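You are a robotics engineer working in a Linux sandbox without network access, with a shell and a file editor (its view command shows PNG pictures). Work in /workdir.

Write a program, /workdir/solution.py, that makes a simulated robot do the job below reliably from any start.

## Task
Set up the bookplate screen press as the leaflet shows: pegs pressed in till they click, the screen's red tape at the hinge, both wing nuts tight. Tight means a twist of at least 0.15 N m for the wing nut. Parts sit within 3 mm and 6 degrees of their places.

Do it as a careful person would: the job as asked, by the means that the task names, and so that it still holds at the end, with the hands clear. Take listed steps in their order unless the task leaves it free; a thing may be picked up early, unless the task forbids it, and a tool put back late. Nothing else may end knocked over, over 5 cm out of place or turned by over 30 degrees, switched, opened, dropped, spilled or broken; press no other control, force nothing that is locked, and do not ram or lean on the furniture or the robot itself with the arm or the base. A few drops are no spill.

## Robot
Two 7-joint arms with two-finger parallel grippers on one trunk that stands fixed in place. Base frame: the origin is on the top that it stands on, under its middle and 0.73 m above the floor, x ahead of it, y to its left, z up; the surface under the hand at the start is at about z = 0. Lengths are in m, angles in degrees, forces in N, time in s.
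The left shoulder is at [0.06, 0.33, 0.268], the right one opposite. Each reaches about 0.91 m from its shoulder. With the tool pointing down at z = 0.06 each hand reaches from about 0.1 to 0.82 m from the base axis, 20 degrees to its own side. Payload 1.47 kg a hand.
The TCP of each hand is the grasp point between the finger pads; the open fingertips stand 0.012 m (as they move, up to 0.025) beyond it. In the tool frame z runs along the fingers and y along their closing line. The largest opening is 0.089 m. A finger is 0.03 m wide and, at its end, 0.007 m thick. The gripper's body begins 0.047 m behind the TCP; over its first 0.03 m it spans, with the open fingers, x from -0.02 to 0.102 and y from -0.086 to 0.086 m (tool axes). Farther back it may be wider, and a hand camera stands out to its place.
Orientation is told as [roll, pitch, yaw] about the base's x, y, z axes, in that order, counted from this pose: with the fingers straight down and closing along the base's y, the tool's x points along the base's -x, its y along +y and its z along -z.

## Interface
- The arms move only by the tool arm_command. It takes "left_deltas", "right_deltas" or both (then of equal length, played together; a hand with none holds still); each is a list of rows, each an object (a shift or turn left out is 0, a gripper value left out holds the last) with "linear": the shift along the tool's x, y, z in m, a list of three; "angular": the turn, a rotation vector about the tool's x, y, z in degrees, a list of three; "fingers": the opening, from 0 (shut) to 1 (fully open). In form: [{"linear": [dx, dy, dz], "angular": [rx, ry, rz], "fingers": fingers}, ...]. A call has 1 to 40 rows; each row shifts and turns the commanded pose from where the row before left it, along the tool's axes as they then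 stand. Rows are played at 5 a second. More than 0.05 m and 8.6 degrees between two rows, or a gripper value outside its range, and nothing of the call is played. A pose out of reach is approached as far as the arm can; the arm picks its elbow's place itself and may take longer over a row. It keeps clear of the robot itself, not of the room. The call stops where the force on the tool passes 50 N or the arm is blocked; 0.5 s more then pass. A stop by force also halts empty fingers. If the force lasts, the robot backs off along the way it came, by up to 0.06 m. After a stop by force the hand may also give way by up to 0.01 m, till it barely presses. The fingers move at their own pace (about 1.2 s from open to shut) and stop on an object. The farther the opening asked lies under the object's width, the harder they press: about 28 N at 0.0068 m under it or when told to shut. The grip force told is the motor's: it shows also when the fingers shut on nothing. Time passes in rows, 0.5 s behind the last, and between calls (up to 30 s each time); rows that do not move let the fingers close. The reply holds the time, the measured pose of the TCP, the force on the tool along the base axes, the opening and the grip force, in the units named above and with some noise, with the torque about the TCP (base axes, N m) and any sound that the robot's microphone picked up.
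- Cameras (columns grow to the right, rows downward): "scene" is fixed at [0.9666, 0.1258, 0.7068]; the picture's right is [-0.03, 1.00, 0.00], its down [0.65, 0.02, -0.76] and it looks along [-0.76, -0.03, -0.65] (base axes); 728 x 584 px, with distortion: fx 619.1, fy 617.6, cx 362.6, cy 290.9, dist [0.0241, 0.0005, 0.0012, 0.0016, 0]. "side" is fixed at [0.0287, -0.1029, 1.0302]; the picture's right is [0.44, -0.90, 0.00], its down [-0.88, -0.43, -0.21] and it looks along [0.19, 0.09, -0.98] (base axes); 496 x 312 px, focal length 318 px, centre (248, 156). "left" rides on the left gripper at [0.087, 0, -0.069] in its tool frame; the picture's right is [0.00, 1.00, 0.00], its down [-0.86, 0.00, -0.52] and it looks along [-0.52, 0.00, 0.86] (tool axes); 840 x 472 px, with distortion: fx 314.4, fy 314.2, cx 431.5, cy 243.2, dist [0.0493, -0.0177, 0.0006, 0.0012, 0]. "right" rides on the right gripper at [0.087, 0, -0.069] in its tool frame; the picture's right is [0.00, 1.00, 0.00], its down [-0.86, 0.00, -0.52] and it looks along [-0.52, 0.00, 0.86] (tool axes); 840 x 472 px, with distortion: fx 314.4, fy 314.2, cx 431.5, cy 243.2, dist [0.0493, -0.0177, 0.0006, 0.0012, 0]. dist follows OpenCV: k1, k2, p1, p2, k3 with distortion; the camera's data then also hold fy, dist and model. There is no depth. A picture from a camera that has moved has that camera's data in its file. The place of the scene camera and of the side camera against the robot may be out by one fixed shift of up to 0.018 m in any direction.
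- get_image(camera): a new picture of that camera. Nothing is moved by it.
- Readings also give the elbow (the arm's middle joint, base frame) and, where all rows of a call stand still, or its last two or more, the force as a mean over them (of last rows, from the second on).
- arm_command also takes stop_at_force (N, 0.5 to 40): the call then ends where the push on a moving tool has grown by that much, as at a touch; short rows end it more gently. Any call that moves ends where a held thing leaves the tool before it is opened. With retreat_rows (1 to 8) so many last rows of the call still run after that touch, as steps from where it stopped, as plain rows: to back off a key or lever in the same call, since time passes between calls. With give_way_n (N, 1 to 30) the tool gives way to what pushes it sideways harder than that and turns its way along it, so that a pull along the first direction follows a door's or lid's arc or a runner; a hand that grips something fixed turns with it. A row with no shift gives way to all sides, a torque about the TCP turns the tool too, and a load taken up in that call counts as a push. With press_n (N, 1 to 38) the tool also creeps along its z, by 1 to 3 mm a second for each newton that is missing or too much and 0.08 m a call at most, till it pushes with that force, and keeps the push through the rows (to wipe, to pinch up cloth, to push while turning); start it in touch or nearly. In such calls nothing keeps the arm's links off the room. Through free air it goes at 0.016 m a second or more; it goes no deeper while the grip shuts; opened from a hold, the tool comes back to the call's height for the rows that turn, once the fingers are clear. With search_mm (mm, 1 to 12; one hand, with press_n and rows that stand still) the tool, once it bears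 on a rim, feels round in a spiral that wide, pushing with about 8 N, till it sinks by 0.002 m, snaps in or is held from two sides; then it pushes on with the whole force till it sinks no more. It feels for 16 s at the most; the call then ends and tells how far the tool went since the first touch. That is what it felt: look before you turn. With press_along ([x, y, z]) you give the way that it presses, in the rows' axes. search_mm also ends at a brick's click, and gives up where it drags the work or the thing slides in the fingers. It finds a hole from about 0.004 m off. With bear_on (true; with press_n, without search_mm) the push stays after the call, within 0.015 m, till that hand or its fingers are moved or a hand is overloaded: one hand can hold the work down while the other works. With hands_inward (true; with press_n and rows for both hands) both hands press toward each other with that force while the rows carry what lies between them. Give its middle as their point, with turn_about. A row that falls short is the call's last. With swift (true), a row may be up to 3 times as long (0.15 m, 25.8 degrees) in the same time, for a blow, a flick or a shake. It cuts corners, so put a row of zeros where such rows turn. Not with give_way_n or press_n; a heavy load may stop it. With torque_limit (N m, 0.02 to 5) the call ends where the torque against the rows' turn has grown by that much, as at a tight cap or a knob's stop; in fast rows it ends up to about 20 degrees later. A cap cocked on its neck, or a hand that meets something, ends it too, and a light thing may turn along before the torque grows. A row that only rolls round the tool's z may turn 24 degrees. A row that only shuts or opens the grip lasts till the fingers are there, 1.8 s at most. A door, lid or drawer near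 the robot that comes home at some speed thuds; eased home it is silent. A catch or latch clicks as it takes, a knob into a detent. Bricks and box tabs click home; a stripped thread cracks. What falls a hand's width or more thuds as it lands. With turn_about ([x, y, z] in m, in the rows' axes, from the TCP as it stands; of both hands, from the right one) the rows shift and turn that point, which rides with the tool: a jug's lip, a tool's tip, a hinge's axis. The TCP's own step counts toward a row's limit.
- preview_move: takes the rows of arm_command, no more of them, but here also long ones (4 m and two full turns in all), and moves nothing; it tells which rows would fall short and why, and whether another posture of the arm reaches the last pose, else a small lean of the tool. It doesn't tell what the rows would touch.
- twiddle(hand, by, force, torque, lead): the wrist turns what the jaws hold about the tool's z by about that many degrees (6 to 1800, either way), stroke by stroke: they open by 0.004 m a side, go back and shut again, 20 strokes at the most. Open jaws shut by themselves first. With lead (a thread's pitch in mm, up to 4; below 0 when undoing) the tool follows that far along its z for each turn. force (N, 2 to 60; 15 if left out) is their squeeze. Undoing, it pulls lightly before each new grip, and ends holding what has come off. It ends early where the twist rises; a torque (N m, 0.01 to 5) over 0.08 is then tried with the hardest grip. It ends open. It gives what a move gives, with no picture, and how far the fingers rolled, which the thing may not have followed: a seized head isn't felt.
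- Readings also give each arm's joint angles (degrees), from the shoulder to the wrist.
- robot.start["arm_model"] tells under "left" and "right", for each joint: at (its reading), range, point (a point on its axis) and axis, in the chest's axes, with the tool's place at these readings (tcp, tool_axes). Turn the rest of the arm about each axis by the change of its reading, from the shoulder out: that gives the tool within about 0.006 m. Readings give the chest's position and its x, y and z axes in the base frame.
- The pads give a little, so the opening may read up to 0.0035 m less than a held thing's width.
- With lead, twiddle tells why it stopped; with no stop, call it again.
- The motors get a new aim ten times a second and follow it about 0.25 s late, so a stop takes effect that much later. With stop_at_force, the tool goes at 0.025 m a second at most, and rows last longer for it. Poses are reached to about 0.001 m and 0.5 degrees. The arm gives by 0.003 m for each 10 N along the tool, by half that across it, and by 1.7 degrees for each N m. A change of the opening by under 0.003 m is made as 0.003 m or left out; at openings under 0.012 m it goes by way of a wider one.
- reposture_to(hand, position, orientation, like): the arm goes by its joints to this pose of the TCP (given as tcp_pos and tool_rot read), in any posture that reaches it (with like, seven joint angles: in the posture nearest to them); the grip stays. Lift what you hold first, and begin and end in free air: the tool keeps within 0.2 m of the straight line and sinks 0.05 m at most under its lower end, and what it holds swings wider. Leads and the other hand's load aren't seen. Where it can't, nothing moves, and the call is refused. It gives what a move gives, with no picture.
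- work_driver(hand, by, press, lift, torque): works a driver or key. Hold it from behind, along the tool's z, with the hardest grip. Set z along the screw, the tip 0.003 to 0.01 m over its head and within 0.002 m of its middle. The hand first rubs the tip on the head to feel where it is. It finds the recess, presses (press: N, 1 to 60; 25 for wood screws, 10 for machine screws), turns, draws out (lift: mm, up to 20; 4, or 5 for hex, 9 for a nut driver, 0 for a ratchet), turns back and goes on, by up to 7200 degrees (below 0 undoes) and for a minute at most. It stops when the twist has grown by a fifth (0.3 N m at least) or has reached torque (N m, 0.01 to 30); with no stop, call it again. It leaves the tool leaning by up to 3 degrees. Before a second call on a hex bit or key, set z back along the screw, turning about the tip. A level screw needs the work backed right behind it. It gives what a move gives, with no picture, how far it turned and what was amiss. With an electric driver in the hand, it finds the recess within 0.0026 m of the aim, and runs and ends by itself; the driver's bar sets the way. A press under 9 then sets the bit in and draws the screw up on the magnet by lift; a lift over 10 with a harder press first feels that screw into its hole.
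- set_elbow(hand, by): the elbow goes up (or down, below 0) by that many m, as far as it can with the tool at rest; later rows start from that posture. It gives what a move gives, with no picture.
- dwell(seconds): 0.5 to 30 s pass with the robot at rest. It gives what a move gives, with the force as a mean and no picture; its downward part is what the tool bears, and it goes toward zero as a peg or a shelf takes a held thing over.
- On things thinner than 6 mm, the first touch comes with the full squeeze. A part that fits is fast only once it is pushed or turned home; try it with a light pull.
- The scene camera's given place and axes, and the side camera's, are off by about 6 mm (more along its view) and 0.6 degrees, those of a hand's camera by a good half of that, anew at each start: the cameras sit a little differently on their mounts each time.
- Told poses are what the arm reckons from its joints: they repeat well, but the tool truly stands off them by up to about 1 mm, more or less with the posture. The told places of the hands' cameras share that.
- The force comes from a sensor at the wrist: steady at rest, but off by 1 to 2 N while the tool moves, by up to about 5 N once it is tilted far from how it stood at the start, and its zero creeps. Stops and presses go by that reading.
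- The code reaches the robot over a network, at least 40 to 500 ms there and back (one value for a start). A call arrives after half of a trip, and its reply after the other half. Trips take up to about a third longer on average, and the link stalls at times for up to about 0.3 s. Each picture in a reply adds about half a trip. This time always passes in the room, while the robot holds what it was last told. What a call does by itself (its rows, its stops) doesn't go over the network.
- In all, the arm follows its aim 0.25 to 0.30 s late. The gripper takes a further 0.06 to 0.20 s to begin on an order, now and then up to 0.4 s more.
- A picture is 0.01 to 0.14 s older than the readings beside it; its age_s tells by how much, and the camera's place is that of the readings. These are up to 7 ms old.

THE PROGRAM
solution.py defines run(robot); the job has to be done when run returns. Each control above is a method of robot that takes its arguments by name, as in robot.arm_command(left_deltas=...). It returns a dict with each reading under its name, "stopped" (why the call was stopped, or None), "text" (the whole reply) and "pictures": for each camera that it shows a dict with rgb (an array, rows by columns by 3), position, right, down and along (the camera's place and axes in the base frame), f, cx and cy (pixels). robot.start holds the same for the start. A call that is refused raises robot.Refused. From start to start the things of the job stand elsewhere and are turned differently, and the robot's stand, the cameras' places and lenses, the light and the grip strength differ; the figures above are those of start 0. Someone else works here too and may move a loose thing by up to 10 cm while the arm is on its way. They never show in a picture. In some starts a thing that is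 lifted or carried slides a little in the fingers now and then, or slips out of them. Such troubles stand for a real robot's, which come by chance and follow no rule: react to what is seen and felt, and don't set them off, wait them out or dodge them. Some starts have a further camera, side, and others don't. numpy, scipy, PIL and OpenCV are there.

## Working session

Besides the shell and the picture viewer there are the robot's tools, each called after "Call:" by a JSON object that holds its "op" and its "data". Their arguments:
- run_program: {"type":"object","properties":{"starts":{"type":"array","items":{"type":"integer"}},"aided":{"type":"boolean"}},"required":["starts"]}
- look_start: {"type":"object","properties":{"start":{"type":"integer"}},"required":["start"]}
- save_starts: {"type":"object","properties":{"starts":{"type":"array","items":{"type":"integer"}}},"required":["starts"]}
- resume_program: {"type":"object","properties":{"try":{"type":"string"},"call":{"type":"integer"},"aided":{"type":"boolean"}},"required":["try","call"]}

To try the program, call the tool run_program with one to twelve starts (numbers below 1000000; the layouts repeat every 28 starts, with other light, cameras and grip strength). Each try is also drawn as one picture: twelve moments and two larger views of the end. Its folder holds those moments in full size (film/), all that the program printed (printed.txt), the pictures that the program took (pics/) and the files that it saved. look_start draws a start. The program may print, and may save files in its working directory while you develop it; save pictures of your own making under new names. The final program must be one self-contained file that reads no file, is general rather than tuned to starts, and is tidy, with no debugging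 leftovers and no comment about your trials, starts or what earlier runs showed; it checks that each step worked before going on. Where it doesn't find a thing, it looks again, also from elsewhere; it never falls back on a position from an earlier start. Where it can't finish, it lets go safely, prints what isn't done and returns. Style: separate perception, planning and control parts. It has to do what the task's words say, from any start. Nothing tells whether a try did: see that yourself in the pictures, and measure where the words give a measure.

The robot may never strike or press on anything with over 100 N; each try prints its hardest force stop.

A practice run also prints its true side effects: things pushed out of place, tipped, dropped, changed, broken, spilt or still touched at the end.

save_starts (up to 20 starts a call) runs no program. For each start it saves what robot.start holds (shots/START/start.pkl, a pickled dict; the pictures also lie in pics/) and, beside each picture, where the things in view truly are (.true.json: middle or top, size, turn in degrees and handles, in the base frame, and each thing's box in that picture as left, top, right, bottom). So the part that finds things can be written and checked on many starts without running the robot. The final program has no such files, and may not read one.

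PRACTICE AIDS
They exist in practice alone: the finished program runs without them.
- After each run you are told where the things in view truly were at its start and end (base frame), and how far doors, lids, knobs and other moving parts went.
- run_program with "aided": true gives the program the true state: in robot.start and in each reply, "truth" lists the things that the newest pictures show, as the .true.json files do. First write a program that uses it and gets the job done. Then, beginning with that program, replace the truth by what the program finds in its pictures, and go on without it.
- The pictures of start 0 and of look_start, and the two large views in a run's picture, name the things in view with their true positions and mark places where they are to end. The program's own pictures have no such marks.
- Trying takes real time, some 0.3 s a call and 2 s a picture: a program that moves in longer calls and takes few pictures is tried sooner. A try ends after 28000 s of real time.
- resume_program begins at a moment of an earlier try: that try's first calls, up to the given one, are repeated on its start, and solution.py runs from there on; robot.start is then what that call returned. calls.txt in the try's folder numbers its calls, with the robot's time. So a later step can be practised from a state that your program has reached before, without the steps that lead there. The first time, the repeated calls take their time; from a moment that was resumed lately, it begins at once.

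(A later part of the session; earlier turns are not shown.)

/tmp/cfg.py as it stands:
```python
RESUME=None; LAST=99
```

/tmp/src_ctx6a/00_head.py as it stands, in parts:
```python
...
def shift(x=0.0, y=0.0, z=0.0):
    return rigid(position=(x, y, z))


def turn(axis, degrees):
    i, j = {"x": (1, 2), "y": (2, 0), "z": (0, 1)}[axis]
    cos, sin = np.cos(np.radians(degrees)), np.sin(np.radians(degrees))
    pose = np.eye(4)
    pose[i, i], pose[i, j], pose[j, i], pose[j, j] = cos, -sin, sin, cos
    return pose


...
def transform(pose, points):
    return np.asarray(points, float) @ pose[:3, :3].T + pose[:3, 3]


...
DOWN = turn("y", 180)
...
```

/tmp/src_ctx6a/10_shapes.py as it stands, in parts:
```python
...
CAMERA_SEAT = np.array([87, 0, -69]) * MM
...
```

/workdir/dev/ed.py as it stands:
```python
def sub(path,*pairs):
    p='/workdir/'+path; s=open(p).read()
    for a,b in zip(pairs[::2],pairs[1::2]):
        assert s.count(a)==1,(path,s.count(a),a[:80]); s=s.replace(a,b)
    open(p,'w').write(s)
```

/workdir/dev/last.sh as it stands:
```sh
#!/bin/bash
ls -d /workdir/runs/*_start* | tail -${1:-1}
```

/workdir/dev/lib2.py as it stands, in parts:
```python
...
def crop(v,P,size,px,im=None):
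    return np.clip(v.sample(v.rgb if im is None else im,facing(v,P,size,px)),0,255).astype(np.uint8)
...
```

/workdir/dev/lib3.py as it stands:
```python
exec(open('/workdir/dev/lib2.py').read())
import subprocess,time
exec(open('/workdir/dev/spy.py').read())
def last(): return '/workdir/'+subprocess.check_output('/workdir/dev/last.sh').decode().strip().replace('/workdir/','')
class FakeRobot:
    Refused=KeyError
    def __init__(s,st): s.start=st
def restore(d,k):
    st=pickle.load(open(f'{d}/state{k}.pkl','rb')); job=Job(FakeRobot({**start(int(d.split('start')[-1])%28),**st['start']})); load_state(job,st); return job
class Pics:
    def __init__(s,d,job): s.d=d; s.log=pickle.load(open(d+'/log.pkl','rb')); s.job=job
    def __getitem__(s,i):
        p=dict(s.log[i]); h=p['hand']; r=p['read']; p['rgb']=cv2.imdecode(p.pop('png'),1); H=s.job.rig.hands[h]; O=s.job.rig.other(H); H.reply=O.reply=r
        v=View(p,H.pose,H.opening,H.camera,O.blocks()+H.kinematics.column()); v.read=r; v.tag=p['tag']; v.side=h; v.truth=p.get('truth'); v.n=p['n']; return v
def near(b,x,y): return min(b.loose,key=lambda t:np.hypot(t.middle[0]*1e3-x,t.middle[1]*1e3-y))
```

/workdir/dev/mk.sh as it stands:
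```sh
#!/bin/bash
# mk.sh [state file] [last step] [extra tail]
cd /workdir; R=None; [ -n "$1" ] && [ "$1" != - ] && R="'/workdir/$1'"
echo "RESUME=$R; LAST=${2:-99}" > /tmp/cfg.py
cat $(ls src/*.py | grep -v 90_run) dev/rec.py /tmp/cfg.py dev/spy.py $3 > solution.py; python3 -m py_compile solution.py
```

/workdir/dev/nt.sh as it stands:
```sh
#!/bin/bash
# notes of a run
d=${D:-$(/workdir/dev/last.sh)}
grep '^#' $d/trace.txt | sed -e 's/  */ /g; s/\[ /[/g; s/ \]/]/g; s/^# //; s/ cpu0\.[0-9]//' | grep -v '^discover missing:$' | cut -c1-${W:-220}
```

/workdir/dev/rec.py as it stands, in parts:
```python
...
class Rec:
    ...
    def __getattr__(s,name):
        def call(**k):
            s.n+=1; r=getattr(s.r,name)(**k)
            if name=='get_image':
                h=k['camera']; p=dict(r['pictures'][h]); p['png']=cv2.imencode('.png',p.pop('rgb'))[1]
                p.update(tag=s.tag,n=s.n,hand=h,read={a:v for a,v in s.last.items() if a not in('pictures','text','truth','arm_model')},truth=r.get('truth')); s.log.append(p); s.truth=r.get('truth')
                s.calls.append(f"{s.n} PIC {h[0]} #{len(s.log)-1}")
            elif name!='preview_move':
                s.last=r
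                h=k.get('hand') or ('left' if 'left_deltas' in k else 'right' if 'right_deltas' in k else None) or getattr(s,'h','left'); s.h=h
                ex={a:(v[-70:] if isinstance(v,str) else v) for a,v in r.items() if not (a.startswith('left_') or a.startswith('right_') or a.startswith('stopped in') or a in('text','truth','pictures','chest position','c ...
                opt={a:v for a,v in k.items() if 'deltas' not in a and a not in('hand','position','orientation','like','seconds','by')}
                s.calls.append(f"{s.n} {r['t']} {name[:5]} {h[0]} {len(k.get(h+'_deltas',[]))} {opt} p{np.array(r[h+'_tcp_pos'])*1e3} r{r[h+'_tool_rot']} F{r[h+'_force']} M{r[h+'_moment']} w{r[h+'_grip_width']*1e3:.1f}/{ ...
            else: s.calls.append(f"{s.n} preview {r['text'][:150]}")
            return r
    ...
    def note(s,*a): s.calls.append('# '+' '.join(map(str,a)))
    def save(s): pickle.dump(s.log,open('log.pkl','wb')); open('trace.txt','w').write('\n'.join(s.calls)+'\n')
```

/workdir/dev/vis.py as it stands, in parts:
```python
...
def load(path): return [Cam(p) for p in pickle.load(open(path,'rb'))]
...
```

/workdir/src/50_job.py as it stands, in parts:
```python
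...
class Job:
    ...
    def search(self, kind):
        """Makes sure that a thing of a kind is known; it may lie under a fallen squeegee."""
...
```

```bash
cd /workdir && export OMP_NUM_THREADS=1
grep -n "PIC\|remeasure wing\|discover wing" runs/026_start124/trace.txt | tail -22 | cut -c1-110 | tr '\n' ';' | sed 's/  */ /g'; echo; grep "PIC\|spacer" runs/026_start119/trace.txt | sed -n '/STEP 11/,$p' | cut -c1-100 | head -30 | tr '\n' ';' | sed 's/  */ /g'
```

```text
1046:863 PIC r #74;1047:# remeasure wing nut True [-1.7 -0.1 -0.9][-0.1 6.4 0.1] sc1.03>0.70 roll0 TRUE d[ 0. -0.6 0.9] y111.;1062:877 PIC l #75;1067:881 PIC l #76;1072:885 PIC l #77;1080:892 PIC l #78;1090:901 PIC r #79;1097:907 PIC r #80;1110:919 PIC r #81;1119:927 PIC l #82;1126:933 PIC l #83;1127:# discover wing nut[333. 148. 7.]0.77 missing:wing nut cpu4.9;1133:939 PIC l #84;1140:944 PIC l #85;1144:947 PIC l #86;1150:952 PIC l #87;1151:# discover wing nut[ 541. -208. 7.]0.97 missing: cpu1.2;1152:# PICK wing nut [ 541.1 -207.8 7. ] right cost0.7 slant0 open33;1163:963 PIC r #88;1164:# remeasure wing nut True [0. 0.6 0.2][ 0.1 0.6 -0.5] sc0.97>0.60 roll17 TRUE d[0.2 0.2 0.6] y111.0 t90;1165:# remeasure wing nut True [0.4 0.2 0. ][-0.1 -0.2 -0.7] sc0.60>0.64 roll17 TRUE d[0.2 0.5 0.9] y111.0 t90;1166:# discover wing nut[ 729. -158. 7.]0.85 missing: cpu1.1;
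# STEP 11 spacer 2;737 PIC r #66;# discover spacer[ 599. -121. 5.]1.28 missing: cpu0.2;# PICK spacer [ 599.4 -120.8 4.6] right cost0.3 slant15 open30;742 PIC r #67;# remeasure spacer True [-0.1 -0.6 0.3][0.2 0.1 0.4] sc1.28>1.26 TRUE d[-0.7 0.5 -0.1] y106.0 t0 ;757 PIC r #68;# fit_load spacer (False,) [-0.1 -5. -2.6][-32.1 -0. 0.2] TRUE d[-1.8 1.2 -2.7] y-14.0 t0 cpu0;# PRINT spacer 2: the right hand fell short (stopped in row 14 (right hand): the held thing left the;763 PIC r #69;# discover missing:spacer cpu1.2;768 PIC r #70;# discover missing:spacer cpu0.8;772 PIC r #71;# discover missing:spacer cpu0.9;778 PIC r #72;# discover missing:spacer cpu0.8;787 PIC l #73;# discover missing:spacer cpu1.0;797 PIC r #74;# discover missing:spacer cpu0.8;808 PIC l #75;# discover missing:spacer cpu0.8;813 PIC l #76;# discover missing:spacer cpu0.5;817 PIC l #77;# discover missing:spacer cpu1.2;822 PIC r #78;# discover missing:spacer cpu0.6;830 PIC l #79;
```

```bash
cd /workdir && export OMP_NUM_THREADS=1 && python3 - <<'EOF'
exec(open('/workdir/dev/lib3.py').read())
d='/workdir/runs/026_start124'; job=restore(d,12); P=Pics(d,job); v=P[88]
a=np.hstack([v.rgb[:,:], np.vstack([crop(v,(.541,-.208,.007),.07,236),crop(v,(.729,-.158,.007),.09,236)])])
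d='/workdir/runs/026_start119'; job=restore(d,10); P=Pics(d,job); v=P[68]; w=P[69]
t=[t for t in w.truth if 'spacer' in t['name']]; print(t and [(x['centre'],x['tilt']) for x in t])
b=np.hstack([w.rgb, np.vstack([crop(v,transform(v.tool,(0,0,.02)),.07,236),crop(w,t[-1]['centre'],.09,236)])])
cv2.imwrite('/tmp/a.png',np.vstack([a,b])[...,::-1])
EOF
```

```text
[([0.425, 0.185, 0.067], 0), ([0.268, -0.077, 0.019], 0)]
```

View /tmp/a.png

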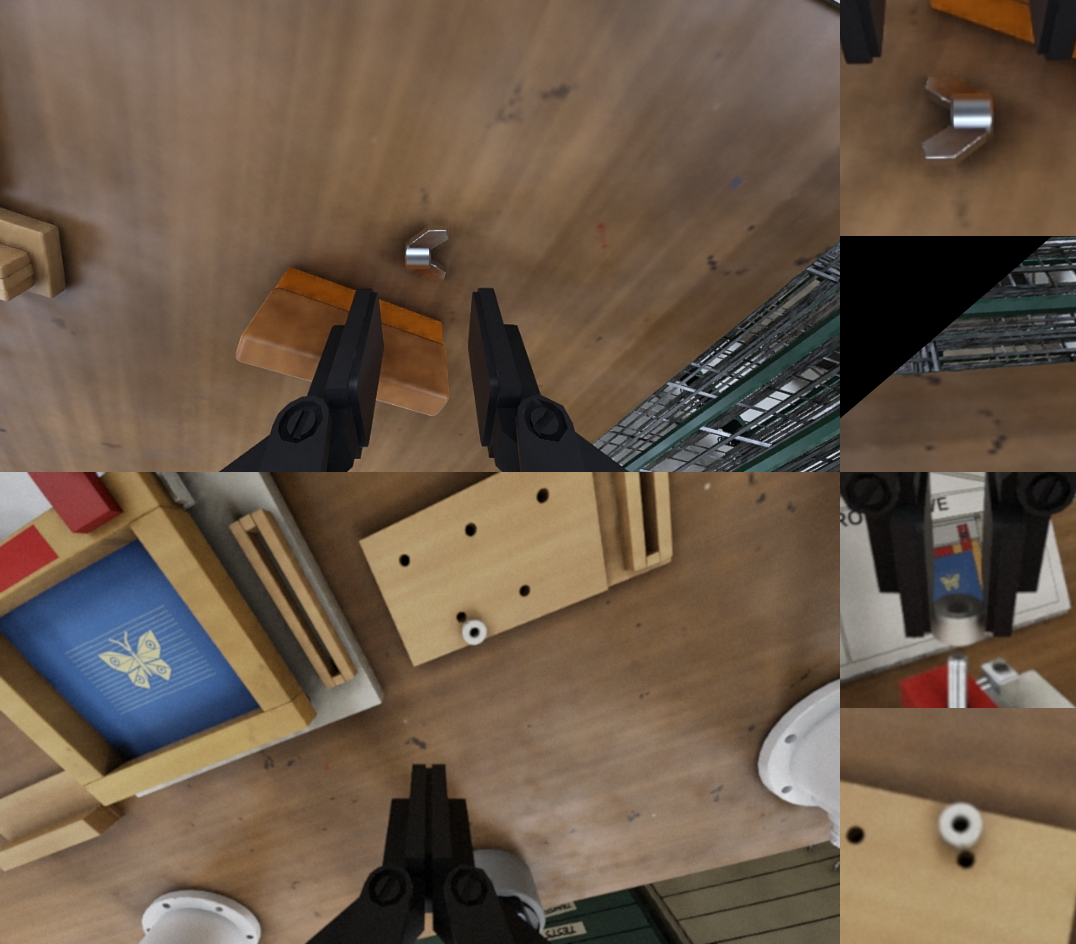

